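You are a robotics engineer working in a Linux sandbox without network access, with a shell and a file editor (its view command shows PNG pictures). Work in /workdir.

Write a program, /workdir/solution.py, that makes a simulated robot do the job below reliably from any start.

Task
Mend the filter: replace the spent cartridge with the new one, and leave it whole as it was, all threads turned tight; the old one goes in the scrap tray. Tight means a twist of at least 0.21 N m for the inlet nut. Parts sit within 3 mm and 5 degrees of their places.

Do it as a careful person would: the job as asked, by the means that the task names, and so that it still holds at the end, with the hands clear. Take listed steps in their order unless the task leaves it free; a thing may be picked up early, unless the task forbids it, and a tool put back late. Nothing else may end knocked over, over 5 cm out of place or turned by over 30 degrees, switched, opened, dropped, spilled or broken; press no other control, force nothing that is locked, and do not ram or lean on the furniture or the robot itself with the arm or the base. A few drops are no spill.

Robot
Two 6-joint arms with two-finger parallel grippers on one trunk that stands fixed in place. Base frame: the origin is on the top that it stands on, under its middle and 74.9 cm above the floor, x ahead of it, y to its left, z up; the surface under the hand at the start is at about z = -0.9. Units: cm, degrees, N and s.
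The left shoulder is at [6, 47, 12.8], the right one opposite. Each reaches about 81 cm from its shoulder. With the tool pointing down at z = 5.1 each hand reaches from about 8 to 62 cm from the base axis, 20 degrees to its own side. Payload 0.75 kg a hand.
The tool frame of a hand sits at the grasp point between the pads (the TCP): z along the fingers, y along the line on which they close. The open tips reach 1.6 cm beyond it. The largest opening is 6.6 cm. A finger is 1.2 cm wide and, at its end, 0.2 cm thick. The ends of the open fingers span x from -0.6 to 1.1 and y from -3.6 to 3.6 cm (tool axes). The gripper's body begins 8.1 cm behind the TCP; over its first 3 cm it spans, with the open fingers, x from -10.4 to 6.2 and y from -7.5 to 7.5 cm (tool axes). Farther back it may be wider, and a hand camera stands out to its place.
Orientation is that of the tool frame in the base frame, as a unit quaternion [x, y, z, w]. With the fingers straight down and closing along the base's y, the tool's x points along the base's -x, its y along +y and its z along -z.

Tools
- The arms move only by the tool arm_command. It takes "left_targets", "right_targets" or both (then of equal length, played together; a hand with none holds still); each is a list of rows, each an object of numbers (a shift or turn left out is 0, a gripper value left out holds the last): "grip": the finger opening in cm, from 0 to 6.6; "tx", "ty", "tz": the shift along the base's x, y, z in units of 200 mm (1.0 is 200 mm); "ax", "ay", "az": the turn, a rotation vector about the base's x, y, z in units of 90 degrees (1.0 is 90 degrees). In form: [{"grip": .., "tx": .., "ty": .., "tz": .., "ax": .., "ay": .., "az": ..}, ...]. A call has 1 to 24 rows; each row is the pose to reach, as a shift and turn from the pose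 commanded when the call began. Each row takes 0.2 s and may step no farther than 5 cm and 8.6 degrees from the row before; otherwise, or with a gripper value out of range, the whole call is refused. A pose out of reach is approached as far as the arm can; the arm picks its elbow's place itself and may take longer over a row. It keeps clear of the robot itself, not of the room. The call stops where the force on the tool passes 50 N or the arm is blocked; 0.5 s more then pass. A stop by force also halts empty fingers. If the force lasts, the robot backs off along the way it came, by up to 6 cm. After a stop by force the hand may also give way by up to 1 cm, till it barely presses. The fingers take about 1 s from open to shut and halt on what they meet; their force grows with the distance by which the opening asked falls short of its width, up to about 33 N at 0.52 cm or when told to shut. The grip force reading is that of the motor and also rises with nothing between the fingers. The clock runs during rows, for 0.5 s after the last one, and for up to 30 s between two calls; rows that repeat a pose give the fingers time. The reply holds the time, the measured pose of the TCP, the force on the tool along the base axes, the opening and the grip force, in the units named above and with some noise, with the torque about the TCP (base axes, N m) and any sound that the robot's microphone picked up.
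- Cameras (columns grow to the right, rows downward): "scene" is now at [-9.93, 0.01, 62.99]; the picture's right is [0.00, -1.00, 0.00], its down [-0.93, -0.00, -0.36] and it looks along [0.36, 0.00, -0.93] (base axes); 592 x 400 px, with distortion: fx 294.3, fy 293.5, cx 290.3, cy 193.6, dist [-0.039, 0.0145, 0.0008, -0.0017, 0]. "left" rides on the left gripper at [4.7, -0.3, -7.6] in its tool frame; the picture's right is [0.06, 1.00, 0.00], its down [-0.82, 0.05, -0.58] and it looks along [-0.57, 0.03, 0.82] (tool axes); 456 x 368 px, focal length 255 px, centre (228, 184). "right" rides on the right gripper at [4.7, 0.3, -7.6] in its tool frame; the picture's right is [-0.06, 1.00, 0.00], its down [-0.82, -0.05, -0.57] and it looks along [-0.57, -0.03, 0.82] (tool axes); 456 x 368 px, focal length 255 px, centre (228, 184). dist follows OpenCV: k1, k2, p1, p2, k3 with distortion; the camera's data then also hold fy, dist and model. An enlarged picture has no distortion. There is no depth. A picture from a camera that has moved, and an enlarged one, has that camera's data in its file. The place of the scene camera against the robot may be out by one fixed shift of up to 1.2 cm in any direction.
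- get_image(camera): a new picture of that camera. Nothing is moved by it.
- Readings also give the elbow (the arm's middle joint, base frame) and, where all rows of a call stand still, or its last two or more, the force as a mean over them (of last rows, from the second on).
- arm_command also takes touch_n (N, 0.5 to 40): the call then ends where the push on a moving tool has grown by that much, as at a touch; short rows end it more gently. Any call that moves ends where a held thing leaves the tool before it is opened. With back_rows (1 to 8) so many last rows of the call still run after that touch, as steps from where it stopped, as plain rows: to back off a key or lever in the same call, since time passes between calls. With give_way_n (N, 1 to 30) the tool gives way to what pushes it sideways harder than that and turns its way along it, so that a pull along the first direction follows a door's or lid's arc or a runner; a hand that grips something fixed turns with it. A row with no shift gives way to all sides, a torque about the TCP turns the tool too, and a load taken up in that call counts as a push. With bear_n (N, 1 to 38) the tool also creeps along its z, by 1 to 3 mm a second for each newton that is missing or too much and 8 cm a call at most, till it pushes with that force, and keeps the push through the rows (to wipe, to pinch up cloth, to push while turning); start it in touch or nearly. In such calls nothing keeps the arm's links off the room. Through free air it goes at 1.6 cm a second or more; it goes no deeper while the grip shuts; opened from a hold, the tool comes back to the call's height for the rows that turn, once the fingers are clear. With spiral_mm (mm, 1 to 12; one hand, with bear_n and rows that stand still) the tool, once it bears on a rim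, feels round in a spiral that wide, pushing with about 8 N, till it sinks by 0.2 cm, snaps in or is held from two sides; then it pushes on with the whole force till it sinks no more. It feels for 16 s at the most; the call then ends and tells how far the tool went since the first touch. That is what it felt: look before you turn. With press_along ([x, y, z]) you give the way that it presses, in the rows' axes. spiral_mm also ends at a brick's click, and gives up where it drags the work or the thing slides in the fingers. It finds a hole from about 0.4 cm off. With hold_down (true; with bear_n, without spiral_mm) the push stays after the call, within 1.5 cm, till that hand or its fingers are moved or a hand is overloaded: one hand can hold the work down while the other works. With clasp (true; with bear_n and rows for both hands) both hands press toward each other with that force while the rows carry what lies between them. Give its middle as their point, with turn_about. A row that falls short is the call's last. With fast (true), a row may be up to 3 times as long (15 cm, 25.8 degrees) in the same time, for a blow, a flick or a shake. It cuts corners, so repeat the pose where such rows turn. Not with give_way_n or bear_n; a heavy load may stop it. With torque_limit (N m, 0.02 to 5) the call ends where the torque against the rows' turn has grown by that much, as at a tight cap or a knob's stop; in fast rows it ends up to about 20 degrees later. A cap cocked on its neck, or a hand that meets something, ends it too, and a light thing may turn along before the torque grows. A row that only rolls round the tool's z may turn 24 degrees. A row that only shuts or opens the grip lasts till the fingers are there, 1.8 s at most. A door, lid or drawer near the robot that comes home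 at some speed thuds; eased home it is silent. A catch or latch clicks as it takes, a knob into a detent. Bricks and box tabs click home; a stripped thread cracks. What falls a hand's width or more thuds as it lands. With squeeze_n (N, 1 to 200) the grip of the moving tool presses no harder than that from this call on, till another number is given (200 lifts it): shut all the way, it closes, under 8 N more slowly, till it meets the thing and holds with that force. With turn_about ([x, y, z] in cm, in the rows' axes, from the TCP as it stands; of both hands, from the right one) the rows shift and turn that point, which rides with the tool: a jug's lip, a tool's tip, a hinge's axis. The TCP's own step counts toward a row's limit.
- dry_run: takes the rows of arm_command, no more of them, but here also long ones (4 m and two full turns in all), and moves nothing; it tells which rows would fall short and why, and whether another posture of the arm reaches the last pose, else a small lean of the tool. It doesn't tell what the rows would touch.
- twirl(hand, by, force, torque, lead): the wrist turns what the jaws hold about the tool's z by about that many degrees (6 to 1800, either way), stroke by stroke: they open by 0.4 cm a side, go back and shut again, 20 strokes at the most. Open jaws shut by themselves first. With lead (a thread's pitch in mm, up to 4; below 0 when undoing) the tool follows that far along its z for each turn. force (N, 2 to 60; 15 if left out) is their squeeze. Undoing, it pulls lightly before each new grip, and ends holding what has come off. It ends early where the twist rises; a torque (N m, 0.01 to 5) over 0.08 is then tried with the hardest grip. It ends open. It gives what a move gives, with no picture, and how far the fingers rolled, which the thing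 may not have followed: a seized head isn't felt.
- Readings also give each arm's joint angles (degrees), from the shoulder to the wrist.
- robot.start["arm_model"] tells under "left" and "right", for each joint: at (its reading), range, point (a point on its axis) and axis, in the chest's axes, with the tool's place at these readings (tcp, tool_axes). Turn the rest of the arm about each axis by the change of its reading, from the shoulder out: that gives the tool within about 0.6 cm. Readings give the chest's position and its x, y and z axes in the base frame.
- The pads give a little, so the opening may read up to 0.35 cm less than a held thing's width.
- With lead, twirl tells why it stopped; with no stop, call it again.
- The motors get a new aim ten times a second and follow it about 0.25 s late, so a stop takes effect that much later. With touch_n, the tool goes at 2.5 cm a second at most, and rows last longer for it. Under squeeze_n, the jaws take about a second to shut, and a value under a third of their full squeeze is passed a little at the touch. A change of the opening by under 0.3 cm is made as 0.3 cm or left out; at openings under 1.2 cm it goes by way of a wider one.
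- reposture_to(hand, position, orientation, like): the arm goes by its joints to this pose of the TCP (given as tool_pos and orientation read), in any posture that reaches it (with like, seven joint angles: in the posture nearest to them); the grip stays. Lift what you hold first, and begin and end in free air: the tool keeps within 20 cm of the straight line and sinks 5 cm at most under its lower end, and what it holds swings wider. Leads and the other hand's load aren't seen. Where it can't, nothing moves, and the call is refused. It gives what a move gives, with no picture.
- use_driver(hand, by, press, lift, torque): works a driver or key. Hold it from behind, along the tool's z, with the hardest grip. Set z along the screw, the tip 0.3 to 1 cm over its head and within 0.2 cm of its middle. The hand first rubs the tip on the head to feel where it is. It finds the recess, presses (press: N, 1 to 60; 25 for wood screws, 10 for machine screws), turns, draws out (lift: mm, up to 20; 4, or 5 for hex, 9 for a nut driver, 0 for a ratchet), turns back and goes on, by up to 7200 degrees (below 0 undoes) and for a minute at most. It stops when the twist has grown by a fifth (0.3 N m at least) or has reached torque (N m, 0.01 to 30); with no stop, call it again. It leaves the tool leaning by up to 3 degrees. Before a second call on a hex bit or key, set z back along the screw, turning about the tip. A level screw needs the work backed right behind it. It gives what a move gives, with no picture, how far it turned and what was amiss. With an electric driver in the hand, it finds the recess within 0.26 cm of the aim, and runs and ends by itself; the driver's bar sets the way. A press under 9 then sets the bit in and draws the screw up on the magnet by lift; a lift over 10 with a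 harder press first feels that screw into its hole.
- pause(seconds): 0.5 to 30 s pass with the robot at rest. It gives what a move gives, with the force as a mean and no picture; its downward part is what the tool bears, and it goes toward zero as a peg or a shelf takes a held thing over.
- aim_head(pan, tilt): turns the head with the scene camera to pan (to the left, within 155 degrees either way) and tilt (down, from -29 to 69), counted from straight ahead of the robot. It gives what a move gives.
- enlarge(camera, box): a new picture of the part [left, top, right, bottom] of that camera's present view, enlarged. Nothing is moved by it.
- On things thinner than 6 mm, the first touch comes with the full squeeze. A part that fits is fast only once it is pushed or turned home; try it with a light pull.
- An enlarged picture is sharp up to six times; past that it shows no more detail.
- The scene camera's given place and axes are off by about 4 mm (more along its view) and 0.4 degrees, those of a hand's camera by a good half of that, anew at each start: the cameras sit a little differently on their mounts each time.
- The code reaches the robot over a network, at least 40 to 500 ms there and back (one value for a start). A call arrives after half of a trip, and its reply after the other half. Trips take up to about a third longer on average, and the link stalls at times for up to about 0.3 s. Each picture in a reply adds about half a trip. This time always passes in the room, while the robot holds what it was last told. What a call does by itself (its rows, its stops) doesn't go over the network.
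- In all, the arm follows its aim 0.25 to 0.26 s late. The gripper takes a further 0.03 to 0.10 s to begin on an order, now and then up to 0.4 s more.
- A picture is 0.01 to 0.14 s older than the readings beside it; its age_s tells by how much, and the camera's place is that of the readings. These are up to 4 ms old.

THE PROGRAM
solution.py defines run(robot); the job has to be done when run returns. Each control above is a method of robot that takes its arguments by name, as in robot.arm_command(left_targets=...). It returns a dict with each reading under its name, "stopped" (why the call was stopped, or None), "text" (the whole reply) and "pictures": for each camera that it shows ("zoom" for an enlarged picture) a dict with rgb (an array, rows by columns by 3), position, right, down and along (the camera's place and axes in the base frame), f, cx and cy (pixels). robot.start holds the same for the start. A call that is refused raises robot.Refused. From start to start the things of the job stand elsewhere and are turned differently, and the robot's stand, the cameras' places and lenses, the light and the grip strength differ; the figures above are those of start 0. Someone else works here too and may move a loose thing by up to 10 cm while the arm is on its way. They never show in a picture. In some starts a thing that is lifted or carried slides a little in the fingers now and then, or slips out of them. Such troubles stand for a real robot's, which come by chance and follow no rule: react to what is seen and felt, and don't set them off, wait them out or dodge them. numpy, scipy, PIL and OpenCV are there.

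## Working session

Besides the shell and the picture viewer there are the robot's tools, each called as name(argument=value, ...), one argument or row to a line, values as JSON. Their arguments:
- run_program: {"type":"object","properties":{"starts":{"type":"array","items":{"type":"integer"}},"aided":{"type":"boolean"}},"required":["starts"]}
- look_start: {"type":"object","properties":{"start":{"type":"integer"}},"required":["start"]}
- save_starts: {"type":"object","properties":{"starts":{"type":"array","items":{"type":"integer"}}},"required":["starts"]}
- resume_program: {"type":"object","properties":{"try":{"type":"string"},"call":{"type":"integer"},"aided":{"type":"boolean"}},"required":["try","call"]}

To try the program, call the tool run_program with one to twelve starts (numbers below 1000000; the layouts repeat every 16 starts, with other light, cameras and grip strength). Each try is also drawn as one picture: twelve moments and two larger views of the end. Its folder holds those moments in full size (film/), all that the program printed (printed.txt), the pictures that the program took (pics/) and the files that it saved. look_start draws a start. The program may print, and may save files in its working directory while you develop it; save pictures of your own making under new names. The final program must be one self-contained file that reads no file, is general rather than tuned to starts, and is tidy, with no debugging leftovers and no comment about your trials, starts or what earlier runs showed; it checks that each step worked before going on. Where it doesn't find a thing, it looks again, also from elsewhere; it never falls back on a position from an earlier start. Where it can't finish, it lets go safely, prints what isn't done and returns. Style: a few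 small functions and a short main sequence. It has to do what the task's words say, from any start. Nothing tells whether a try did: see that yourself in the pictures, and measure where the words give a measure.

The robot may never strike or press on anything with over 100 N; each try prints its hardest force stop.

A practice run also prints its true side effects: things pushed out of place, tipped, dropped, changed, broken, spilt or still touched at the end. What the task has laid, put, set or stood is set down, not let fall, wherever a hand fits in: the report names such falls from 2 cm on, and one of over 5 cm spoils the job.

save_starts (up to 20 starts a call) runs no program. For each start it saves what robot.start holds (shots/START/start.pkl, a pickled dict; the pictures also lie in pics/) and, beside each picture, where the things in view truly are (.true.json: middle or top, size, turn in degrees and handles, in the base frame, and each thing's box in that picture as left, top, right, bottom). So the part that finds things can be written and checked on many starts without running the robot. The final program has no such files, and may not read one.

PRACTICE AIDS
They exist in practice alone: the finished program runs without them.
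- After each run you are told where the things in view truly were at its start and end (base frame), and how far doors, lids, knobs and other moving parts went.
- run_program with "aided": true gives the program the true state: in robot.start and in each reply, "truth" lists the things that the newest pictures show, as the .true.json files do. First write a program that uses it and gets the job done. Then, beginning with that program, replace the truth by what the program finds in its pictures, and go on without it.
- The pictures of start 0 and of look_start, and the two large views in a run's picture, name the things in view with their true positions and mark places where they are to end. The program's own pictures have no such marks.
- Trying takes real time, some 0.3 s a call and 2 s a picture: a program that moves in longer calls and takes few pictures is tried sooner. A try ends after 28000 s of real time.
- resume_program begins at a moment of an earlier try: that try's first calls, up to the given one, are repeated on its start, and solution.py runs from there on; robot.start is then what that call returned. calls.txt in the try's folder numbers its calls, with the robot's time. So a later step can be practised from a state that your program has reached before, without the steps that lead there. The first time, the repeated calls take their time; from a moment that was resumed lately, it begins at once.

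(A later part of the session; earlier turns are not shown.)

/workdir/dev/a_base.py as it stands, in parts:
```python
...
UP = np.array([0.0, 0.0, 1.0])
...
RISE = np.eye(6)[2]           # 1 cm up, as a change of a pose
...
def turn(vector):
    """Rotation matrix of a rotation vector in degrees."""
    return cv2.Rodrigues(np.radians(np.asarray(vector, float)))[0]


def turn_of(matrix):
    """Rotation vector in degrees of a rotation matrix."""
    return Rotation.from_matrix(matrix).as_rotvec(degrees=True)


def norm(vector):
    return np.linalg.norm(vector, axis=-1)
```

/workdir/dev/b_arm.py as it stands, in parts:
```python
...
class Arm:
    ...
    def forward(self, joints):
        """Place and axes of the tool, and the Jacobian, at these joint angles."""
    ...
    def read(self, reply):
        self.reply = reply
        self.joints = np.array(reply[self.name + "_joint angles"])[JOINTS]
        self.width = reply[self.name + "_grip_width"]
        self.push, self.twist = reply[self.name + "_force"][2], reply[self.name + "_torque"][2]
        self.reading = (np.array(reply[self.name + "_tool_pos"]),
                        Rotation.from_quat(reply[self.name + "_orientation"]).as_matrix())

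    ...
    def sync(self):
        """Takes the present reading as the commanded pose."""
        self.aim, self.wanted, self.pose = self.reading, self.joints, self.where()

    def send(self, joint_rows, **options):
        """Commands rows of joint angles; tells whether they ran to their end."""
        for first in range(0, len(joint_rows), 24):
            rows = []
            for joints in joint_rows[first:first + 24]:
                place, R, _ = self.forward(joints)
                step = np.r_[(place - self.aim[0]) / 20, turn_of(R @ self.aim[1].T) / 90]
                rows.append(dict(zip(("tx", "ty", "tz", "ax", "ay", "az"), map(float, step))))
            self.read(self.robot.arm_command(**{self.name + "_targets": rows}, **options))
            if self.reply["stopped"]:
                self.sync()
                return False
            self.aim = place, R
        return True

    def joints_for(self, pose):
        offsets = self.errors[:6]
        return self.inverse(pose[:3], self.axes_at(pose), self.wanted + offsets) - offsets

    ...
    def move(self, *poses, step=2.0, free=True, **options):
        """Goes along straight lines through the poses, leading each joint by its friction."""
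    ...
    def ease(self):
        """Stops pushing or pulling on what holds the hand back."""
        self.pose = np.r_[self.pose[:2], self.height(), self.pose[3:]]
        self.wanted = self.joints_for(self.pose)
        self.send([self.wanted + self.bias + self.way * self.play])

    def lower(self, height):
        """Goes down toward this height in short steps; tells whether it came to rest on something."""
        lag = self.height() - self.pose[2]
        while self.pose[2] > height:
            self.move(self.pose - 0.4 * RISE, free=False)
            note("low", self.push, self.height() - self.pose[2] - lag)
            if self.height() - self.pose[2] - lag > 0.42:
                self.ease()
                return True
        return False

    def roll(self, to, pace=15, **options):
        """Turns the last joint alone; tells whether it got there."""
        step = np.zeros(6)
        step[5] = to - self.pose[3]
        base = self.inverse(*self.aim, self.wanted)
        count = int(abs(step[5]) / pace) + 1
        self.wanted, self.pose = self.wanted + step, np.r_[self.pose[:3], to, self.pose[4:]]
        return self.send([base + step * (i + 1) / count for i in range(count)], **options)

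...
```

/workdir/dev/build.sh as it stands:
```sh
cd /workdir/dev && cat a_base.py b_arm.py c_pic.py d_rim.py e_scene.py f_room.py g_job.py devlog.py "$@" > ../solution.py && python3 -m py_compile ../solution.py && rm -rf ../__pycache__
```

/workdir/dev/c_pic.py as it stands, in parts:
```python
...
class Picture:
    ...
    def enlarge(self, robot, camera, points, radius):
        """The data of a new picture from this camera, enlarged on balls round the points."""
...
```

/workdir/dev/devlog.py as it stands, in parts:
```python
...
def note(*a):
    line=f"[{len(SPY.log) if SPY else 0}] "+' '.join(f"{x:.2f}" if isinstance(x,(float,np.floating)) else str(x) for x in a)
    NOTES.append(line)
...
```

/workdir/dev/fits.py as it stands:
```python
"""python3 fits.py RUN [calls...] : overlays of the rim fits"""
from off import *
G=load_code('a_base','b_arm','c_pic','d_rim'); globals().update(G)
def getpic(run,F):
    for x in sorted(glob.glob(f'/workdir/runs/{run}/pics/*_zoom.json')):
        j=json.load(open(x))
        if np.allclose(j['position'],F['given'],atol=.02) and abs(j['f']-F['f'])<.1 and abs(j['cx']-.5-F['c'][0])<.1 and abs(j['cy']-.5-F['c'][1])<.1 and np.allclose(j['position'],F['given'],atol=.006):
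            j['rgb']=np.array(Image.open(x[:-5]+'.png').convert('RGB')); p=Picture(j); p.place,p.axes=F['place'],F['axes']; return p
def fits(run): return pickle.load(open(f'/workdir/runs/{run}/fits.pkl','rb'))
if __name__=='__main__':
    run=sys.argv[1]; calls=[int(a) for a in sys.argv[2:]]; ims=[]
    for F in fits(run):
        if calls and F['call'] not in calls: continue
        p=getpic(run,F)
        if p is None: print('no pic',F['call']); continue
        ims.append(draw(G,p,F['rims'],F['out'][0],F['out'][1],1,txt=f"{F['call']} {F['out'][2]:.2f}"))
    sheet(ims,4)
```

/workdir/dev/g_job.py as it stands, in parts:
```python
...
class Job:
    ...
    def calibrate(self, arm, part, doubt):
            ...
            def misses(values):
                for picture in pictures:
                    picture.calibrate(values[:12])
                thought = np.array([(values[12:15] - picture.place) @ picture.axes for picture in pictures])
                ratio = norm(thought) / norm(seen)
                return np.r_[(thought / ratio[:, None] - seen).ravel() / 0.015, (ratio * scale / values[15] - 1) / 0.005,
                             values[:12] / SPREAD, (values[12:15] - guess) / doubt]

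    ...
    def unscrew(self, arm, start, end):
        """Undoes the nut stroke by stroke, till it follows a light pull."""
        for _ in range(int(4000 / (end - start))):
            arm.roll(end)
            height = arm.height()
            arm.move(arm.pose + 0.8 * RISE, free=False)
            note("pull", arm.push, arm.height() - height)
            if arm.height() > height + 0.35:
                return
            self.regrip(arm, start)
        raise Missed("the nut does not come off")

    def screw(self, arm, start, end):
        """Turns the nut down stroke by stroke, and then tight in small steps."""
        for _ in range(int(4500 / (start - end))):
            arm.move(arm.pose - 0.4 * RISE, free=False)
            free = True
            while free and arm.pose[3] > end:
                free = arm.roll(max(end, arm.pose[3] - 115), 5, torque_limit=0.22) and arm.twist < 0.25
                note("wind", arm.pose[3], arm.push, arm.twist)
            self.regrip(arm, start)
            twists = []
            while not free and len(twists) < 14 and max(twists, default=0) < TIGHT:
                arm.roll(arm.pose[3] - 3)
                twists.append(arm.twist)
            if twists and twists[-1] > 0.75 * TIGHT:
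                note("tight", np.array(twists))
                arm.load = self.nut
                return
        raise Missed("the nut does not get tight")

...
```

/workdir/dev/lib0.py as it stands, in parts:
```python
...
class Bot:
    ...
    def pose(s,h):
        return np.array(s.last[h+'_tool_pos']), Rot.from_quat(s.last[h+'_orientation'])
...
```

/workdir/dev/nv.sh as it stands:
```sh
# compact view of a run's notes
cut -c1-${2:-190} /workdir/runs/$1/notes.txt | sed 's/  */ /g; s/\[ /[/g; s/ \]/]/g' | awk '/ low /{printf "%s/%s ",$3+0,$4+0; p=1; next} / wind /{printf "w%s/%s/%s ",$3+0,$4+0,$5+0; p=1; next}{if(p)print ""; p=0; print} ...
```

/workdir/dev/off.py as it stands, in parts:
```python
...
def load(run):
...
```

```bash
cd /workdir/dev; sh nv.sh 020_start0; wc -l ../solution.py
```

```text
[7] spot inlet nut [10.9 11.65 13.17] 1.08
[8] spot new cartridge [10.67 -2.61 0.79] 1.14
[8] chart 1.03 [0. 0. 0.] -0.50 [10.67 -2.61 0.79] [1.59 -22.09 -0.1]
[8] views 1059 3.00
[10] look inlet nut [10.68 10.07 14.4] [0.67 -1.08 -0.91] 1.23
[10] views 1037 3.00
[22] route [-1.68 0.85 1.19] [0.02 0.1 2.23] 3.22 2.23 3.22
[32] calibrate left [-0.52 -0.1 0.34 2.03 0.62 -2.7 -0.23 -0.3 -0.01 0.07 -0.05 0. 9.51 10.84 14.64 0.99] 
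 [1.45 0.26 0.35 0.72 0.4 0.72 0.67 0.38 0.43 0.73 0.09] [1.29 1.18 1.32 1.09 1.21 1.32 0.97 1.29 1.27 1.19 1.33]
[32] chart 0.99 [-0.63 -0.39 -0.35] -0.60 [9.21 -2.89 2.93] [0.9 -22.38 -0.2]
[32] plan inlet nut [1.64] left [9.51 10.84 14.24 0. 0. 0.] [-2. 22. 1.41 0. 0. 0.] True
[33] sweep -150.00 150.00 4.53 4.53
[36] look inlet nut [9.5 10.87 14.62] [-0.01 0.03 -0.01] 1.13
[38] grasp inlet nut [-0.01 -0. -0.09 -0.1 0.11 -0.12] 2.82 2.98
[40] pull -30.50 0.01
[44] look inlet nut [9.52 10.82 14.72] [-0.01 -0.02 0.13] 1.02
[49] grasp inlet nut [-0.07 0.06 -0.18 -0.19 0.08 0.3] 2.82 2.98
[51] pull -34.10 0.01
[55] look inlet nut [9.49 10.85 14.81] [0.01 -0.04 0.12] 1.08
[59] grasp inlet nut [0.03 -0.04 -0.25 0.08 0.44 0.23] 2.79 2.98
[61] pull -35.40 0.01
[65] look inlet nut [9.49 10.87 14.95] [-0.03 0.03 0.21] 1.03
[71] grasp inlet nut [-0. 0.01 -0.16 0.11 0.23 0.08] 2.79 2.98
[73] pull -33.90 0.01
[77] look inlet nut [9.51 10.85 15.06] [-0.02 -0.07 0.17] 1.07
[79] grasp inlet nut [0.05 -0.04 0.06 0.02 -0.03 0.08] 2.79 2.98
[81] pull -27.00 0.01
[85] look inlet nut [9.51 10.84 15.2] [-0.02 0.04 -0.06] 1.05
[90] grasp inlet nut [0.04 -0.05 -0. -0.07 0.07 0.02] 2.79 2.98
[92] pull -6.10 0.60
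[94] in hand inlet nut [-0.02 -0.01 -0.16] [0.1 -0.1 -0.] 1.19 2.79
[94] route [-1.14 1.44 1.56] [1.44 -3. 3.9] 2.26 0.86 2.26
[97] in hand inlet nut [-0.01 0.02 0.01] [0.05 0.4 0.] 1.24 2.79
3.3/0.01 4.5/-0.05 14.3/0.09 30.8/0.47 
[103] down inlet nut [-0.08 0.03 -0.11 -0.25 -0.04 -0.09]
[107] look inlet nut [-2.08 22.06 1.75] [0.01 0.02 0.05] 1.27
[107] plan filter housing [2.19] left [9.51 10.84 10.51 0. 0. 0.] [8. 26. 6.54 0. 0. 0.] True
[107] route [3.82 -2.49 4.36] [-1.97 3.7 1.74] 2.55 -0.01 2.55
[109] look filter housing [9.57 10.77 12.01] [0.06 -0.07 -0.2] 0.93
[111] grasp filter housing [0.03 -0.07 -0.19 0.35 -0.34 0.08] 5.02 5.02
[113] in hand filter housing [0.07 0.07 -0.2] [0.68 -0.55 0.01] 1.33 5.02
[113] route [-0.62 4.45 4.76] [-0.23 -6.96 9.39] 1.29 0.12 1.29
[115] in hand filter housing [0.07 -0. -0.08] [0.54 -0.68 0.01] 1.33 5.02
3.1/-0.09 3.5/-0.05 13.2/0.14 28/0.52 
[121] down filter housing [0.01 -0.36 -0.03 -0.04 1.13 -0.01]
[125] look filter housing [8.09 25.51 8.07] [0.09 -0.16 -0.13] 1.52
[125] plan top rings [2.53] left [9.51 10.84 9.71 0. 0. 0.] [-6. 14. 1.47 0. 0. 0.] True
[127] look top rings [9.56 10.75 11.41] [0.05 -0.09 -0.11] 1.26
[129] grasp top rings [-0.07 0.05 -0.08 0.29 0.23 -0.] 3.97 4.17
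[131] in hand top rings [0.02 0.01 -0.1] [0.92 0.52 0.01] 1.41 3.97
[131] route [-3.98 2.48 4.86] [3.05 2.74 4.69] 1.25 -0.12 1.25
[133] in hand top rings [0. 0.01 0.02] [0.27 0.6 0.] 1.55 3.97
1.9/0 3.1/-0.03 9.6/0.12 19.5/0.5 
[139] down top rings [-0.17 -0.08 -0.14 0.05 0.24 -0.03]
[143] look top rings [-6.13 13.94 3.17] [0.04 0.02 0.04] 1.66
[143] route [12.74 10.09 10.2] [-5.04 -5.15 -3.73] 2.65 2.42 2.65
[145] survey [0.9 -22.38 -0.2]
[145] plan spent cartridge [13.1 18.9 14.88 5.3] right [9.51 10.84 6.84 0. 24. 0.] [0.9 -22.38 2.53 -30. 24. 0.] True
[145] views 156 3.01
[145] Traceback (most recent call last):
 File "solution.py", line 999, in run
 try: _run(SPY)
 ~~~~^^^^^
 File "solution.py", line 952, in run
 job.bring(part, goal)
 ~~~~~~~~~^^^^^^^^^^^^
 File "solution.py", line 932, in bring
 self.take(arm, part, pick)
 ~~~~~~~~~^^^^^^^^^^^^^^^^^
 File "solution.py", line 768, in take
 self.calibrate(arm, part, 0.4)
 ~~~~~~~~~~~~~~^^^^^^^^^^^^^^^^
 File "solution.py", line 697, in calibrate
 self.go(arm, self.views(arm, part, 1)[0])
 ~~~~~~~^^^^^^^^^^^^^^^^^^^^^^^^^^^^^^^^^^
 File "solution.py", line 751, in go
 arm.move(*self.room.route(arm, pose), step=2 if arm.load else 3)
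 ~~~~~~~~^^^^^^^^^^^^^^^^^^^^^^^^^^^^^^^^^^^^^^^^^^^^^^^^^^^^^^^^
 File "solution.py", line 162, in move
 if not self.send(rows, **options):
 ~~~~~~~~~^^^^^^^^^^^^^^^^^
 File "solution.py", line 137, in send
 self.read(self.robot.arm_command(**{self.name + "_targets": rows}, **options))
 ~~~~~~~~~~~~~~~~~~~~~~^^^^^^^^^^^^^^^^^^^^^^^^^^^^^^^^^^^^^^^^^^^^^
 File "solution.py", line 972, in g
 r=f(**kw)
 ~~~~~~~~~~~~^^
Refused: row 1 steps farther than a row can; nothing moved

[145] cpu 9.53
1006 ../solution.py
```

```bash
cd /workdir/dev; python3 - <<'E'
from off import *
start,log=pickle.load(open('/workdir/runs/020_start0/log.pkl','rb'))
for i in (0,1,2,3,4,143):
    n,kw,r=log[i]; print(i,n,str(kw)[:150], r.get('right_tool_pos'), r.get('right_orientation'), r.get('right_joint angles'))
E
tail -3 ../runs/020_start0/calls.txt | cut -c1-600
```

```text
0 arm_command {'left_targets': [{'tx': -0.11369125551363553, 'ty': 0.004723571037670737, 'tz': 0.10289541985517925, 'ax': -0.0013345690353302243, 'ay': -0.013392167 [30.03, -47.0, 32.6] [-0.002, 1.0, -0.001, -0.003] [0.0, -19.3, 0.0, 90.9, -0.1, 108.8, -0.2]
1 reposture_to {'hand': 'left', 'position': [27.0, 42.0, 33.0], 'orientation': [0.11660571451398324, 0.9931782857788845, -7.140040752091982e-18, 6.08146304330883e-17 [30.03, -47.0, 32.6] [-0.002, 1.0, -0.001, -0.003] [0.0, -19.3, 0.0, 90.9, -0.1, 108.8, -0.2]
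2 arm_command {'right_targets': [{'tx': -0.16060495450595091, 'ty': 0.001863905973134905, 'tz': 0.03487318720730279, 'ax': -0.0003294107606395712, 'ay': -0.01344460 [26.77, -41.98, 33.33] [-0.117, 0.993, 0.002, 0.008] [13.5, -24.4, 0.0, 93.5, 0.1, 110.0, 0.0]
3 reposture_to {'hand': 'right', 'position': [27.0, -42.0, 33.0], 'orientation': [-0.11660571451398324, 0.9931782857788845, 7.140040752091982e-18, 6.08146304330883e- [26.91, -42.02, 33.11] [-0.117, 0.993, 0.001, 0.003] [13.3, -24.0, 0.0, 93.6, 0.1, 110.0, -0.2]
4 aim_head {'pan': 0, 'tilt': 69} [26.93, -42.02, 33.09] [-0.117, 0.993, 0.001, 0.003] [13.3, -23.9, 0.0, 93.6, 0.1, 110.0, -0.2]
143 arm_command {'left_targets': [{'tx': 0.10874628153037875, 'ty': 0.09284096428768898, 'tz': 0.05523102235032891, 'ax': 0.0035510774346608287, 'ay': -0.002540047376 [27.05, -42.02, 32.91] [-0.118, 0.993, -0.002, -0.002] [13.5, -23.5, 0.0, 93.6, -0.2, 110.1, -0.1]
143 236.7 s enlarge
144 241.8 s arm_command
145 242.0 s get_image
```

```bash
cd /workdir/dev; python3 - <<'E'
s=open('b_arm.py').read()
a=s.index('    def send('); b=s.index('    def joints_for(')
s=s[:a]+'''    def send(self, joint_rows, widest=8.4, **options):
        """Commands rows of joint angles, halving steps that are too long; tells whether they ran to their end."""
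        frames = [self.aim]
        for joints in joint_rows:
            (before, R_before), (place, R, _) = frames[-1], self.forward(joints)
            shift, spin = place - before, turn_of(R @ R_before.T)
            shares = np.linspace(0, 1, int(max(norm(shift) / 4.8, norm(spin) / widest)) + 2)[1:]
            frames += [(before + share * shift, turn(share * spin) @ R_before) for share in shares]
        for first in range(1, len(frames), 24):
            steps = [np.r_[(place - self.aim[0]) / 20, turn_of(R @ self.aim[1].T) / 90] for place, R in frames[first:first + 24]]
            rows = [dict(zip(("tx", "ty", "tz", "ax", "ay", "az"), step.tolist())) for step in steps]
            self.read(self.robot.arm_command(**{self.name + "_targets": rows}, **options))
            if self.reply["stopped"]:
                self.sync()
                return False
            self.aim = frames[first + len(rows) - 1]
        return True

'''+s[b:]
s=s.replace("halving steps","dividing steps")
s=s.replace('for i in range(count)], **options)','for i in range(count)], 24, **options)')
a=s.index('    def lower('); b=s.index('    def roll(')
s=s[:a]+'''    def lower(self, height, step=0.3):
        """Goes down toward this height in short steps; tells whether it came to rest on something."""
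        felt = [(self.push, self.height() - self.pose[2])]
        while self.pose[2] > height:
            self.move(self.pose - step * RISE, free=False)
            felt.append((self.push, self.height() - self.pose[2]))
            push, lag = felt[-1] - np.min(felt[-4:], 0)
            note("low", *felt[-1])
            if lag > 0.4 or (lag > 0.08 and push > 6):
                self.ease()
                return True
        return False

    def pull(self):
        """Pulls up lightly; tells whether what the fingers hold came along."""
        height = self.height()
        for _ in range(4):
            self.move(self.pose + 0.2 * RISE, free=False)
            note("low", self.push, self.height() - height)
            if self.push < -13 and self.height() < height + 0.08:
                break
        return self.height() > height + 0.35

'''+s[b:]
open('b_arm.py','w').write(s)
s=open('g_job.py').read()
s=s.replace('''            height = arm.height()
            arm.move(arm.pose + 0.8 * RISE, free=False)
            note("pull", arm.push, arm.height() - height)
            if arm.height() > height + 0.35:
''','''            if arm.pull():
''')
s=s.replace('''                return np.r_[(thought''','''                grown = (guess[2] - self.room.table) * (values[15] / part.scale - 1) * UP
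                return np.r_[(thought''').replace('(values[12:15] - guess) / doubt','(values[12:15] - guess - grown) / doubt')
s=s.replace('arm.move(arm.pose - 0.4 * RISE, free=False)','arm.move(arm.pose - 0.25 * RISE, free=False)')
open('g_job.py','w').write(s)
E
sh build.sh
```

```text
(no output)
```

run_program(
  starts=[0],
  aided=true,
)

```text
start 0: the program ran to its end; ended at 675 s after 457 calls; force stops 0; side effects: sf pad is still touched; picture: runs/021_start0/film.png
truly, at the start (base frame, cm): new cartridge middle [9.6, -3.0, 0.9], turned 155.0 degrees; filter housing middle [9.9, 11.0, 7.5], turned -100.0 degrees; inlet nut middle [9.9, 11.0, 13.3], turned -94.0 degrees; scrap top [1.1, -23.0, -0.5], turned -100.0 degrees
truly, at the end (base frame, cm): outlet screen middle [10.0, 11.0, 3.5], turned -99.0 degrees; new cartridge middle [9.9, 11.1, 5.7], turned -128.0 degrees; mineral bead cup middle [-5.9, 14.0, 0.1], turned -126.0 degrees; sediment pad middle [10.2, 11.1, 16.7], turned -99.0 degrees; inlet screen middle [10.2, 11.1, 17.8], turned -99.0 degrees; filter housing middle [8.5, 26.0, 3.6], turned -100.0 degrees; inlet nut middle [-1.5, 22.2, 0.3], turned 87.0 degrees; spent cartridge middle [1.0, -22.3, 1.3], turned -114.0 degrees; scrap top [1.1, -23.0, -0.5], turned -100.0 degrees; leaflet middle [32.3, -2.2, 13.2], turned -84.0 degrees; scrap tray middle [1.1, -23.0, 0.9], turned -100.0 degrees
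oll, self.room.rod[2] + part.height - part.seat[2] - 0.6)
    ~~~~~~~~~~~^^^^^^^^^^^^^^^^^^^^^^^^^^^^^^^^^^^^^^^^^^^^^^^^^^^^^^^^^^^^^^^^
  File "solution.py", line 844, in thread
    raise Missed(f"the {part.name} does not go over the rod")
<run_path>.Missed: the top rings does not go over the rod
```

```bash
cd /workdir/dev; sh nv.sh 021_start0 | sed -n '9,400p' | cut -c1-420
```

```text
 [1.82 0.58 0.35 0.76 0.51 0.55 0.23 0.56 0.15 0.95 0.38] [1.29 1.18 1.3 1.09 1.22 1.32 0.96 1.31 1.29 1.22 1.33]
[32] chart 0.99 [-0.65 -0.4 -0.33] -0.63 [9.2 -2.91 2.9] [0.9 -22.42 -0.23]
[32] plan inlet nut [1.64] left [9.5 10.83 14.22 0. 0. 0.] [-2. 22. 1.38 0. 0. 0.] True
[33] sweep -150.00 150.00 4.52 4.52
[36] look inlet nut [9.51 10.85 14.63] [0.01 0.02 0.01] 1.11
[42] grasp inlet nut [0.01 -0.04 -0.02 0.19 0.06 -0.04] 2.79 2.98
-14/0 
[48] look inlet nut [9.51 10.83 14.72] [-0.06 0.02 0.13] 1.04
[52] grasp inlet nut [-0. 0.01 -0.23 0.21 0.17 0.16] 2.79 2.98
-13.4/0 
[58] look inlet nut [9.5 10.84 14.82] [-0.07 0.01 0.17] 1.04
[62] grasp inlet nut [-0.01 0. -0.13 -0.05 0.37 0.05] 2.79 2.98
-15.2/0 
[68] look inlet nut [9.5 10.84 14.96] [-0.05 -0.02 0.19] 1.03
[75] grasp inlet nut [-0.03 0.03 -0.06 0.4 0.06 -0.05] 2.79 2.98
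-14.4/0 
[81] look inlet nut [9.53 10.84 15.05] [-0.03 0.03 0.08] 1.04
[86] grasp inlet nut [-0. 0.02 -0.28 0.2 0.17 -0.09] 2.79 2.98
-16.6/0 
[92] look inlet nut [9.52 10.85 15.17] [-0.04 0.07 0.19] 1.06
[98] grasp inlet nut [-0.01 -0.01 -0.15 0.09 0.06 -0.05] 2.79 2.98
-4.4/0.08 -3.9/0.33 -2.4/0.79 -5.3/0.92 
[105] in hand inlet nut [0.03 -0.02 -0.18] [-0.19 0.56 0.] 1.22 2.79
[105] route [-1.58 2.07 1.44] [2.59 -1.82 2.68] 2.39 0.92 2.39
[108] in hand inlet nut [-0. -0.01 0.] [-0.27 0.51 0.] 1.24 2.79
4.1/0.02 3.4/0.03 3.4/0.08 9.2/0.11 26.4/0.4 
[115] down inlet nut [-0.05 -0.03 -0.1 -0.21 0.32 -0.08]
[119] look inlet nut [-2.03 21.93 1.72] [0.02 -0.04 0.04] 1.27
[119] plan filter housing [2.18] left [9.5 10.83 10.49 0. 0. 0.] [8. 26. 6.51 0. 0. 0.] True
[119] route [9.35 -5.58 9.34] [-1.12 2.12 1.6] 2.55 -0.02 2.55
[121] look filter housing [9.53 10.76 12.03] [0.03 -0.07 -0.16] 0.91
[123] grasp filter housing [0.01 0.04 -0.16 0.08 -0.21 -0.06] 5.02 5.03
[125] in hand filter housing [0.08 0.01 -0.09] [0.53 -0.35 0.01] 1.26 5.02
[125] route [-0.86 6.29 5.01] [-0.37 -2.42 4.61] 1.18 0.05 1.18
[127] in hand filter housing [0.09 -0.01 -0.13] [0.44 -0.1 0.] 1.29 5.02
4/-0.01 3.6/-0.05 3.3/-0.07 16.5/0.2 
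[133] down filter housing [0.02 -0.11 0. 0.18 0.48 -0.09]
[137] look filter housing [8.08 25.76 8.04] [0.06 -0.15 -0.18] 1.54
[137] plan top rings [2.61] left [9.5 10.83 9.69 0. 0. 0.] [-6. 14. 1.45 0. 0. 0.] True
[139] look top rings [9.5 10.76 11.39] [0. -0.08 -0.1] 1.28
[141] grasp top rings [-0.08 -0.03 -0.25 0.16 -0.06 0.07] 3.97 4.17
[143] in hand top rings [0.08 0.07 -0.12] [1.06 0.12 0.01] 1.40 3.97
[143] route [-8.04 5.14 3.76] [3.1 2.58 6.51] 1.43 -0.22 1.43
[145] in hand top rings [-0.04 -0. 0.03] [0.54 0.26 0.] 1.54 3.97
3.6/0.08 3.7/0.1 3.4/0.14 6/0.07 17.3/0.37 
[152] down top rings [-0.1 -0.03 -0.14 0.03 0.16 -0.03]
[156] look top rings [-6.12 14.01 3.15] [-0.02 0.04 0.04] 1.65
[156] route [14. 11.34 11.76] [-3.97 -4.42 -3.58] 2.64 2.44 2.64
[158] survey [0.89 -22.42 -0.23]
[158] plan spent cartridge [13.02 19.29 14.86 5.3] right [9.5 10.83 6.82 0. 24. 0.] [0.89 -22.42 2.5 -30. 24. 0.] True
[158] views 156 3.00
[160] look spent cartridge [9.88 11.18 7.78] [0.38 0.35 0.16] 0.68
[160] views 137 3.00
[162] route [-0.47 -0.95 0.05] [-1.98 -2.79 -1.58] 3.61 -0.00 3.27
[164] route [-1.54 -2.12 -1.48] [-0.06 -2.7 1.38] 3.16 2.04 2.79
[180] route [1.05 0.34 1.12] [3.5 0.34 -1.93] 3.11 2.42 2.60
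[182] calibrate right [-0.03 -0.18 -0.07 1.02 0.53 2.9 -0.01 -0.11 0.23 -0.14 -0.04 -0.01 9.52 11.19 7.57 1.] 
 [1.29 0.7 0.53 0.78 0.32 0.75 2.81 1.6 0.88 0.3 0.51] [0.8 0.85 0.72 0.73 0.52 0.67 0.66 0.57 0.72 0.79 0.92]
[182] route [1.01 -1.6 1.56] [1.82 -1.82 1.86] 2.68 1.89 2.53
[184] look spent cartridge [9.5 11.15 7.6] [-0.02 -0.03 0.03] 0.74
[187] grasp spent cartridge [0.06 -0.01 -0.21 0.06 0.06 0.16] 4.03 4.17
[189] in hand spent cartridge [-0.13 -0.11 -0.19] [1.55 -0.03 -0.67] 0.99 4.03
[189] route [-3.05 -13.68 5.61] [3.66 13.68 12.66] 0.68 0.68 0.68
[192] in hand spent cartridge [-0.02 0.03 0.02] [0.75 0.02 -0.33] 0.90 4.03
4.8/-0.02 5.1/0.04 4/0.15 3.5/0.06 4.5/0.12 4.7/0.14 4.3/0.1 4.3/0.15 4.3/0.12 4.9/0.06 3.1/0.06 4.9/0.12 4.3/0.13 3.7/0.09 3.3/0.07 6.5/0.09 12.3/0.39 
[211] down spent cartridge [-0.19 0.19 -0.23 0.22 0.59 0.21]
[215] look spent cartridge [0.7 -22.28 3.07] [-0. -0.04 -0.] 1.17
[215] plan new cartridge [14.23 6.11 17.67] left [9.2 -2.91 2.1 -75. 12. 0.] [9.5 10.83 6.82 0. 12. 0.] True
[215] route [14. -0.76 12.15] [-5.01 8.83 -4.] 2.40 -2.52 2.40
[216] route [-5.94 -13.37 -3.36] [5.24 7.96 7.6] 1.85 0.26 1.85
[219] look new cartridge [9.05 -3.25 2.74] [-0.15 -0.34 -0.16] 1.29
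[222] grasp new cartridge [0.05 0.01 -0.2 0.04 -0.08 0.22] 3.97 4.17
[224] in hand new cartridge [0.04 -0.01 -0.15] [1.75 -0.06 -0.34] 1.07 3.97
[224] route [2. 6.48 14.47] [0.32 -5.96 5.23] 1.13 0.04 1.13
[227] in hand new cartridge [-0.04 0.05 0.06] [0.69 -0.04 -0.14] 1.26 3.97
3.8/0.02 3.4/-0.04 5.6/-0.02 3/-0.03 4/-0.01 4.4/-0.02 4/-0.01 4.4/0.02 4.4/0.03 3.5/0.12 4.5/0.13 2.7/0.06 3.2/-0.06 3.1/0.06 4.3/-0.08 3.7/-0.01 3.6/0.12 4.5/0.08 3/-0.06 3.7/-0.03 3.6/-0.09 4.8/0.05 4/0 3.8/-0.04 4.3/0.01 4.6/0.02 4/0.07 3.9/-0.03 4.5/0.01 3.8/0.09 4.3/0.13 3.3/0 10.9/0.17 
[268] thread new cartridge [-0.04 -0.08 -9.23 -0.06 0.44 -0.02] 8.49 True
[273] look new cartridge [9.47 10.78 7.51] [0.01 0.02 0.03] 1.01
[273] seated new cartridge [-0.03 -0.05 -0.11]
[273] plan top rings [7.61 0.05] left [-6.12 14.01 1.35 0. 0. 0.] [9.5 10.83 9.59 0. 0. 0.] True
[273] route [-1.81 4.31 1.14] [5.16 3.59 5.48] 2.61 -0.61 2.56
[275] look top rings [-6.11 13.99 3.17] [0. -0.02 0.02] 1.65
[277] grasp top rings [-0.01 0.11 -0.09 -0.02 -0.15 -0.02] 3.97 4.17
[279] in hand top rings [-0.14 -0.2 0.81] [-0.06 -2.34 0.05] 1.45 3.94
[279] route [3.96 2.4 4.95] [-4.13 1.51 4.26] 1.17 -0.10 1.17
[281] in hand top rings [0. 0.02 -0.] [0.59 -2.41 0.06] 1.34 3.94
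4.3/-0.01 3.2/-0.05 3.6/-0.08 3.6/0.03 3.6/0.05 3.3/-0.03 3.3/0.01 3.6/-0.02 3.8/0.08 3.8/0.08 4.6/0.09 2.5/0.06 3.4/0.14 3.9/0.08 4.3/0.03 3.8/0.01 4/0.13 4.6/0.12 3.7/0.14 3.6/0.11 4.3/0.03 4.1/0.08 5.3/0.07 4/0.02 12.4/0.09 
[309] thread top rings [-0.1 -0.1 -6.91 0.29 -0.1 0.4] 5.06 False
[311] in hand top rings [0.05 0.1 0.02] [0.82 -1.74 0.04] 1.29 3.94
3.6/0.07 2.5/-0.01 3.7/-0.07 3.2/0.05 3.5/0.04 4.3/-0.01 4/-0.04 3.5/0.03 3.6/0.09 17.2/0.34 
[327] thread top rings [-0.21 -0. -2.16 -0.05 0.06 0.19] 5.06 True
[329] in hand top rings [-0.02 0.01 -0.03] [0.71 -2.48 0.07] 1.34 3.94
4.1/-0.01 3.6/-0.11 3.7/-0.05 4.4/-0.01 3.7/-0.15 3.1/-0.08 4.4/-0.04 3.4/0.03 5.2/-0.02 17.4/0.25 
[343] thread top rings [-0.05 0.07 -2.26 0.01 -0.02 -0.06] 5.06 True
[345] in hand top rings [-0.06 -0.02 0.02] [0.89 -2.72 0.08] 1.31 3.94
4.4/0.07 3.6/0.01 3/0.02 3.6/0.02 3.1/-0.03 2.9/0.02 3.1/-0.1 4.2/0.03 9.7/0.08 
[363] thread top rings [0.07 -0.02 -2.12 0. -0.01 0.27] 5.06 True
[365] in hand top rings [0.06 0.03 0.02] [0.48 -2.43 0.06] 1.30 3.94
3.4/-0.14 3.9/-0.18 2/-0.16 4.5/-0.09 3.8/-0.09 3.3/-0.2 3/-0.08 2.6/-0.13 15.4/0.02 
[378] thread top rings [0.01 -0.07 -2.18 -0.07 -0.02 -0.07] 5.06 True
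[380] in hand top rings [-0.02 -0.01 -0.06] [0.7 -1.96 0.04] 1.32 3.94
2.6/0.06 3.5/-0.11 3.7/0.08 2.6/0 3.5/0.05 3.5/0.09 3.4/0.12 3.6/0.01 3.2/0.1 3.6/0.1 4.7/0.06 4/0.08 3.5/0.01 3.4/0.14 4.2/0.1 3/0.09 4.4/0.12 3.9/0.04 3.1/0.06 2.9/0.06 2.7/0.08 3.2/0.04 3.5/0.12 3.8/0.08 9/0.15 
[409] thread top rings [-0.18 0.02 -6.85 -0.41 -0.01 0.16] 5.06 False
[411] in hand top rings [-0. 0.01 -0.01] [0.94 -2.74 0.08] 1.30 3.94
3.3/-0.05 3.2/-0.14 3.4/-0.05 4.8/-0.04 4.1/-0.02 3.3/0.04 3.8/-0.03 3.6/-0.03 8.9/0.12 18.3/0.4 
[425] thread top rings [-0.13 -0.1 -2.1 0.21 0.46 0.11] 5.06 True
[427] in hand top rings [0.01 -0. -0.01] [0.56 -2.48 0.06] 1.31 3.94
2.6/-0.03 3.3/0.07 3.7/0.01 4.2/0.03 3.9/-0.07 3.9/-0.11 3.6/-0.04 4.3/0.05 5.2/0.1 17.1/0.38 
[441] thread top rings [0.08 0.06 -2.13 -0.03 -0.02 -0.07] 5.06 True
[443] in hand top rings [-0.02 0. 0.04] [0.84 -2.39 0.06] 1.32 3.94
1.4/-0.1 4/-0.08 4.1/0.01 3.6/-0.03 3/-0.07 3.9/0.08 4.2/0.03 3.9/-0.02 5.7/0.15 17.7/0.44 
[456] thread top rings [0.07 -0.04 -2.06 0.22 0.23 0.03] 5.06 True
[457] MISSED the top rings does not go over the rod
[457] Traceback (most recent call last):
 File "solution.py", line 1012, in run
 try: _run(SPY)
 ~~~~^^^^^
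 File "solution.py", line 965, in run
 job.bring(part, goal)
 ~~~~~~~~~^^^^^^^^^^^^
 File "solution.py", line 947, in bring
 self.fit(arm, put[3])
 ~~~~~~~~^^^^^^^^^^^^^
 File "solution.py", line 854, in fit
 self.thread(arm, roll, self.room.rod[2] + part.height - part.seat[2] - 0.6)
 ~~~~~~~~~~~^^^^^^^^^^^^^^^^^^^^^^^^^^^^^^^^^^^^^^^^^^^^^^^^^^^^^^^^^^^^^^^^
 File "solution.py", line 844, in thread
 raise Missed(f"the {part.name} does not go over the rod")
<run_path>.Missed: the top rings does not go over the rod

[457] cpu 21.88
```

```bash
cd /workdir/dev; python3 fits.py 021_start0 143 145 156 275 279 281 311 189; python3 - <<'E'
from off import *
start,log=pickle.load(open('/workdir/runs/021_start0/log.pkl','rb'))
for i in list(range(139,143))+list(range(274,281)):
    n,kw,r=log[i]
    T={t['name']:t for t in r.get('truth',[])}
    print(i+1,n,r.get('time'),r.get('left_tool_pos'),r.get('left_grip_width'),r.get('left_gripper_force'),r.get('left_force'),{k[:8]:(T[k]['centre'],T[k].get('tilt')) for k in ('mineral bead cup','sediment pad','inlet screen') if k in T})
print(log[277][2]['text'][:900])
T={t['name']:t for t in log[274][2]['truth']}
for k,v in T.items(): print(k,v.get('size'),v.get('foot_top_z'))
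E
```

```text
140 arm_command 233.4 [9.88, 10.37, 9.59] 6.42 0.1 [0.2, -0.1, 2.9] {'mineral ': ([9.9, 11.0, 8.4], 0), 'sediment': ([9.9, 11.0, 9.9], 0), 'inlet sc': ([9.9, 11.0, 10.9], 0)}
141 arm_command 234.6 [9.77, 10.36, 9.48] 3.97 33.4 [-1.2, -1.5, 9.1] {'mineral ': ([9.9, 11.0, 8.4], 0), 'sediment': ([9.9, 11.0, 9.9], 0), 'inlet sc': ([9.9, 11.0, 10.9], 0)}
142 arm_command 237.2 [9.93, 10.38, 17.03] 3.97 33.3 [1.6, -2.4, -5.4] {'mineral ': ([9.9, 11.0, 16.0], 1), 'sediment': ([9.9, 11.0, 17.4], 1), 'inlet sc': ([9.9, 11.0, 18.5], 1)}
143 enlarge None None None None None {'mineral ': ([9.9, 11.0, 16.0], 1), 'sediment': ([9.9, 11.0, 17.4], 1), 'inlet sc': ([9.9, 11.0, 18.5], 1)}
275 enlarge None None None None None {'mineral ': ([-5.6, 14.2, 0.1], 0), 'sediment': ([-5.6, 14.2, 1.5], 0), 'inlet sc': ([-5.6, 14.3, 2.6], 0)}
276 arm_command 444.1 [-6.14, 13.54, 1.49] 6.57 0.0 [-0.2, -0.3, 3.6] {'mineral ': ([-5.6, 14.2, 0.1], 0), 'sediment': ([-5.6, 14.2, 1.5], 0), 'inlet sc': ([-5.6, 14.3, 2.6], 0)}
277 arm_command 445.8 [-6.08, 13.62, 1.39] 3.97 33.1 [2.0, 4.1, 1.9] {'mineral ': ([-5.6, 14.2, 0.1], 0), 'sediment': ([-5.6, 14.2, 1.5], 0), 'inlet sc': ([-5.6, 14.3, 2.6], 0)}
278 arm_command 448.1 [-6.05, 13.46, 6.59] 3.94 32.2 [-0.9, -1.5, -6.5] {'mineral ': ([-5.9, 14.0, 0.1], 0), 'sediment': ([-5.7, 14.1, 5.9], 3), 'inlet sc': ([-5.8, 14.1, 6.9], 3)}
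279 enlarge None None None None None {'mineral ': ([-5.9, 14.0, 0.1], 0), 'sediment': ([-5.7, 14.1, 5.9], 3), 'inlet sc': ([-5.8, 14.1, 6.9], 3)}
280 arm_command 452.9 [10.01, 10.67, 18.07] 3.94 32.7 [-0.5, -0.4, 3.7] {'mineral ': ([-5.9, 14.0, 0.1], 0), 'sediment': ([10.0, 11.1, 17.4], 3), 'inlet sc': ([9.9, 11.1, 18.4], 3)}
281 enlarge None None None None None {'mineral ': ([-5.9, 14.0, 0.1], 0), 'sediment': ([10.0, 11.1, 17.4], 3), 'inlet sc': ([9.9, 11.1, 18.4], 3)}
time: 448.1
left_tool_pos: [-6.05, 13.46, 6.59]
left_orientation: [0.816, 0.577, -0.002, 0.018]
left_force: [-0.9, -1.5, -6.5]
left_torque: [-0.24, 0.01, -0.02]
left_grip_width: 3.94
left_gripper_force: 32.2
left_joint angles: [110.7, 6.7, 0.0, 114.1, -1.9, 57.9, 2.2]
left_elbow: [2.71, 38.18, 41.89]
right_tool_pos: [27.26, -42.19, 32.84]
right_orientation: [-0.141, 0.99, -0.009, 0.002]
right_force: [-4.2, -0.2, -6.2]
right_torque: [0.1, -0.22, 0.06]
right_grip_width: 6.6
right_gripper_force: 0.0
right_joint angles: [13.7, -23.5, 0.0, 93.8, -1.1, 109.5, -2.9]
right_elbow: [-0.3, -48.52, 42.71]
left joints allow a turn about the tool's z of: [170.0, -170.0]
chest position: [-0.0, 0.0, 12.8]
chest axes: [[1.0, 0.0, 0.0], [0.0, 1.0, 0.0], [0.0, 0.0, 1.0]]
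head pan, tilt: [0.1, 68.8]
outlet screen [4.2, 4.2, 0.9] [3.0, 4.0]
new cartridge [4.2, 4.2, 3.5] [4.0, 7.5]
mineral bead cup [4.2, 4.2, 1.9] [-0.9, 1.0]
sediment pad [4.2, 4.2, 1.1] [1.0, 2.1]
inlet screen [4.2, 4.2, 0.9] [2.1, 3.0]
filter housing [5.1, 5.0, 8.9] [-0.9, 8.0]
inlet nut [3.0, 3.0, 2.4] [-0.9, 1.5]
spent cartridge [4.2, 4.2, 3.5] [-0.5, 3.1]
scrap [12.0, 12.0] None
scrap tray [12.6, 12.6, 3.5] [-0.9, 2.6]
leaflet [44.5, 20.4, 28.1] [-0.9, 27.2]
```

View /workdir/pics/m.png

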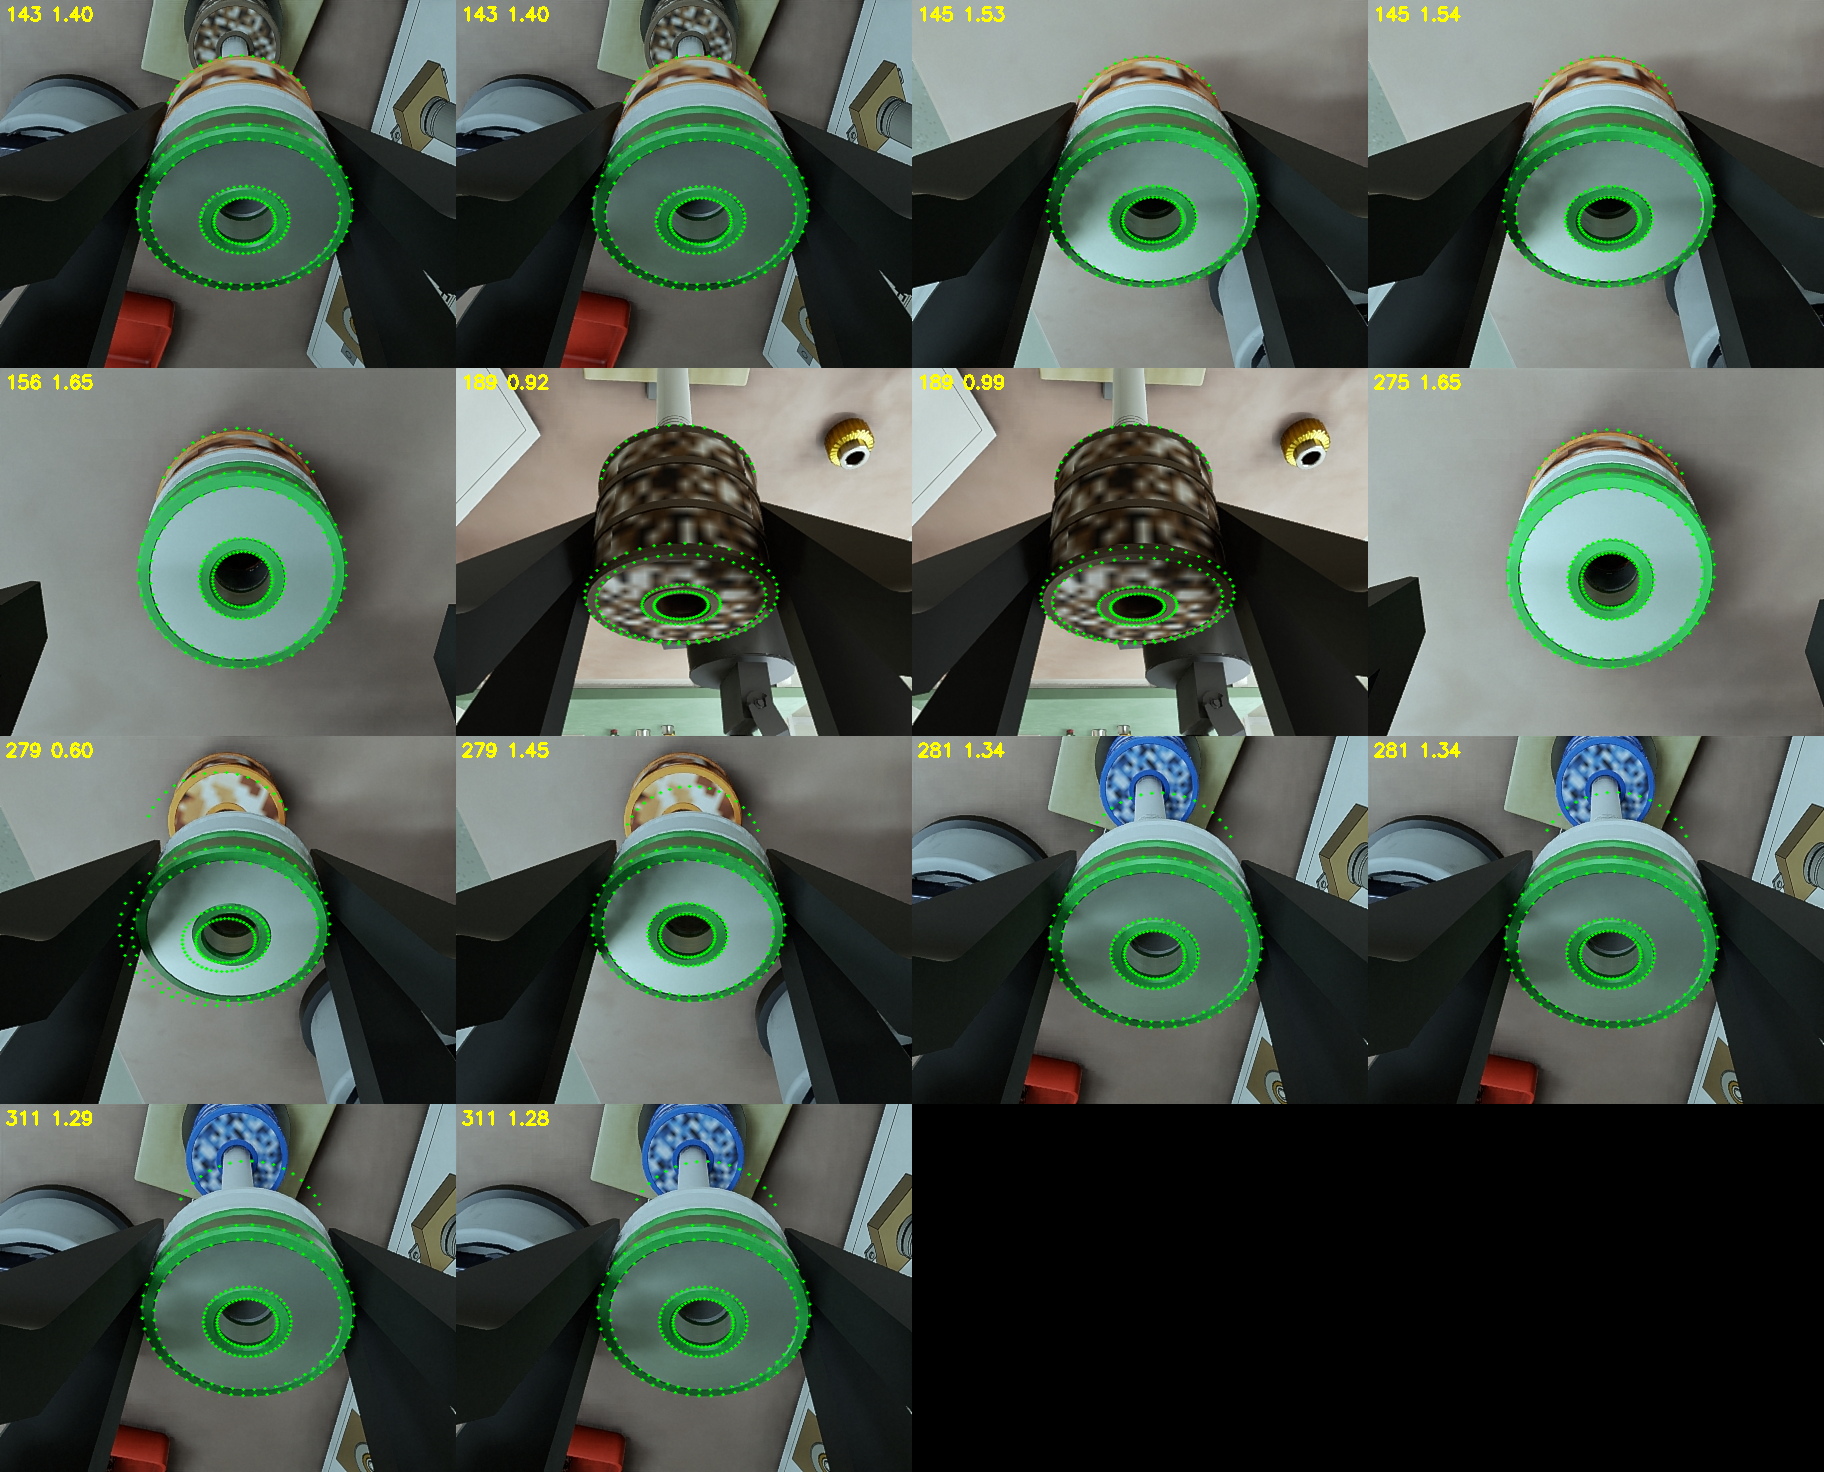

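```bash
cd /workdir; cat > solution.py <<'E'
def run(robot):
    def show(r):
        T={t['name']:t for t in r.get('truth',[])}
        print(r['time'],r['left_tool_pos'],r['left_grip_width'],r['left_force'][2],[(T[k]['centre'],T[k].get('tilt')) for k in ('mineral bead cup','sediment pad','inlet screen') if k in T],r['stopped'] or '')
    show(robot.start)
    for i in range(7):
        show(robot.arm_command(left_targets=[{'tz':0.05}]))
E
```

```text
(no output)
```

resume_program(
  try="021_start0",
  call=277,
  aided=true,
)

```text
start 0: the program ran to its end; ended at 452 s after 7 calls; force stops 0; side effects: sf beads is still touched; sf pad is still touched; picture: runs/022_start0/film.png
truly, at the start (base frame, cm): new cartridge middle [9.6, -3.0, 0.9], turned 155.0 degrees; filter housing middle [9.9, 11.0, 7.5], turned -100.0 degrees; inlet nut middle [9.9, 11.0, 13.3], turned -94.0 degrees; scrap top [1.1, -23.0, -0.5], turned -100.0 degrees
truly, at the end (base frame, cm): outlet screen middle [10.0, 11.0, 3.5], turned -100.0 degrees; new cartridge middle [9.9, 11.1, 5.7], turned -128.0 degrees; filter housing middle [8.5, 26.0, 3.6], turned -100.0 degrees; spent cartridge middle [1.0, -22.3, 1.3], turned -114.0 degrees; scrap top [1.1, -23.0, -0.5], turned -100.0 degrees; scrap tray middle [1.1, -23.0, 0.9], turned -100.0 degrees; leaflet middle [32.3, -2.2, 13.2], turned -84.0 degrees
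445.8 [-6.07, 13.63, 1.39] 3.97 2.4 [] 
446.6 [-5.88, 14.05, 1.46] 3.97 -4.7 [] 
447.4 [-5.83, 14.2, 2.0] 4.03 -6.0 [] 
448.3 [-5.83, 14.17, 2.92] 3.97 -7.1 [] 
449.1 [-5.84, 14.2, 3.92] 3.97 -6.2 [] 
449.9 [-5.9, 14.04, 4.93] 3.97 -6.3 [] 
450.7 [-5.91, 14.03, 5.86] 3.97 -6.8 [] 
451.5 [-5.85, 14.09, 6.89] 3.97 -7.1 []
```

```bash
cd /workdir; python3 - <<'E'
import pickle,json
start,log=pickle.load(open('/workdir/runs/021_start0/log.pkl','rb'))
rows=log[277][1]['left_targets']
print([[round(20*r[k],2) for k in ('tx','ty','tz')]+[round(90*r[k],2) for k in ('ax','ay','az')] for r in rows])
open('solution.py','w').write('''
ROWS=%r
def run(robot):
    def show(r):
        T={t['name']:t for t in r.get('truth',[])}
        print(r['time'],r['left_tool_pos'],r['left_grip_width'],r['left_force'][2],[(T[k]['centre'],T[k].get('tilt')) for k in ('mineral bead cup','sediment pad','inlet screen') if k in T],r['stopped'] or '')
    robot.enlarge(camera='left',box=[100,50,356,300])
    show(robot.arm_command(left_targets=ROWS))
    for i in range(12):
        robot.arm_command(left_targets=[{'tz':0.05*k} for k in range(1,9)]+[{'tz':0.4,'tx':0.1*k} for k in range(1,5)])
        show(robot.arm_command(left_targets=[{'tx':-0.1*k} for k in range(1,5)]+[{'tx':-0.4,'tz':-0.05*k} for k in range(1,9)]))
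'''%rows)
E
```

```text
[[-0.21, -0.73, 2.41, -2.38, 0.77, 0.16], [-0.18, -0.7, 3.25, -2.39, 0.74, 0.2], [-0.16, -0.67, 4.09, -2.4, 0.71, 0.25], [-0.13, -0.64, 4.93, -2.41, 0.68, 0.29], [-0.11, -0.6, 5.78, -2.42, 0.66, 0.34], [-0.1, -0.58, 6.28, -2.43, 0.64, 0.37], [-0.09, -0.57, 6.51, -2.43, 0.63, 0.38], [-0.09, -0.57, 6.62, -2.44, 0.63, 0.39]]
```

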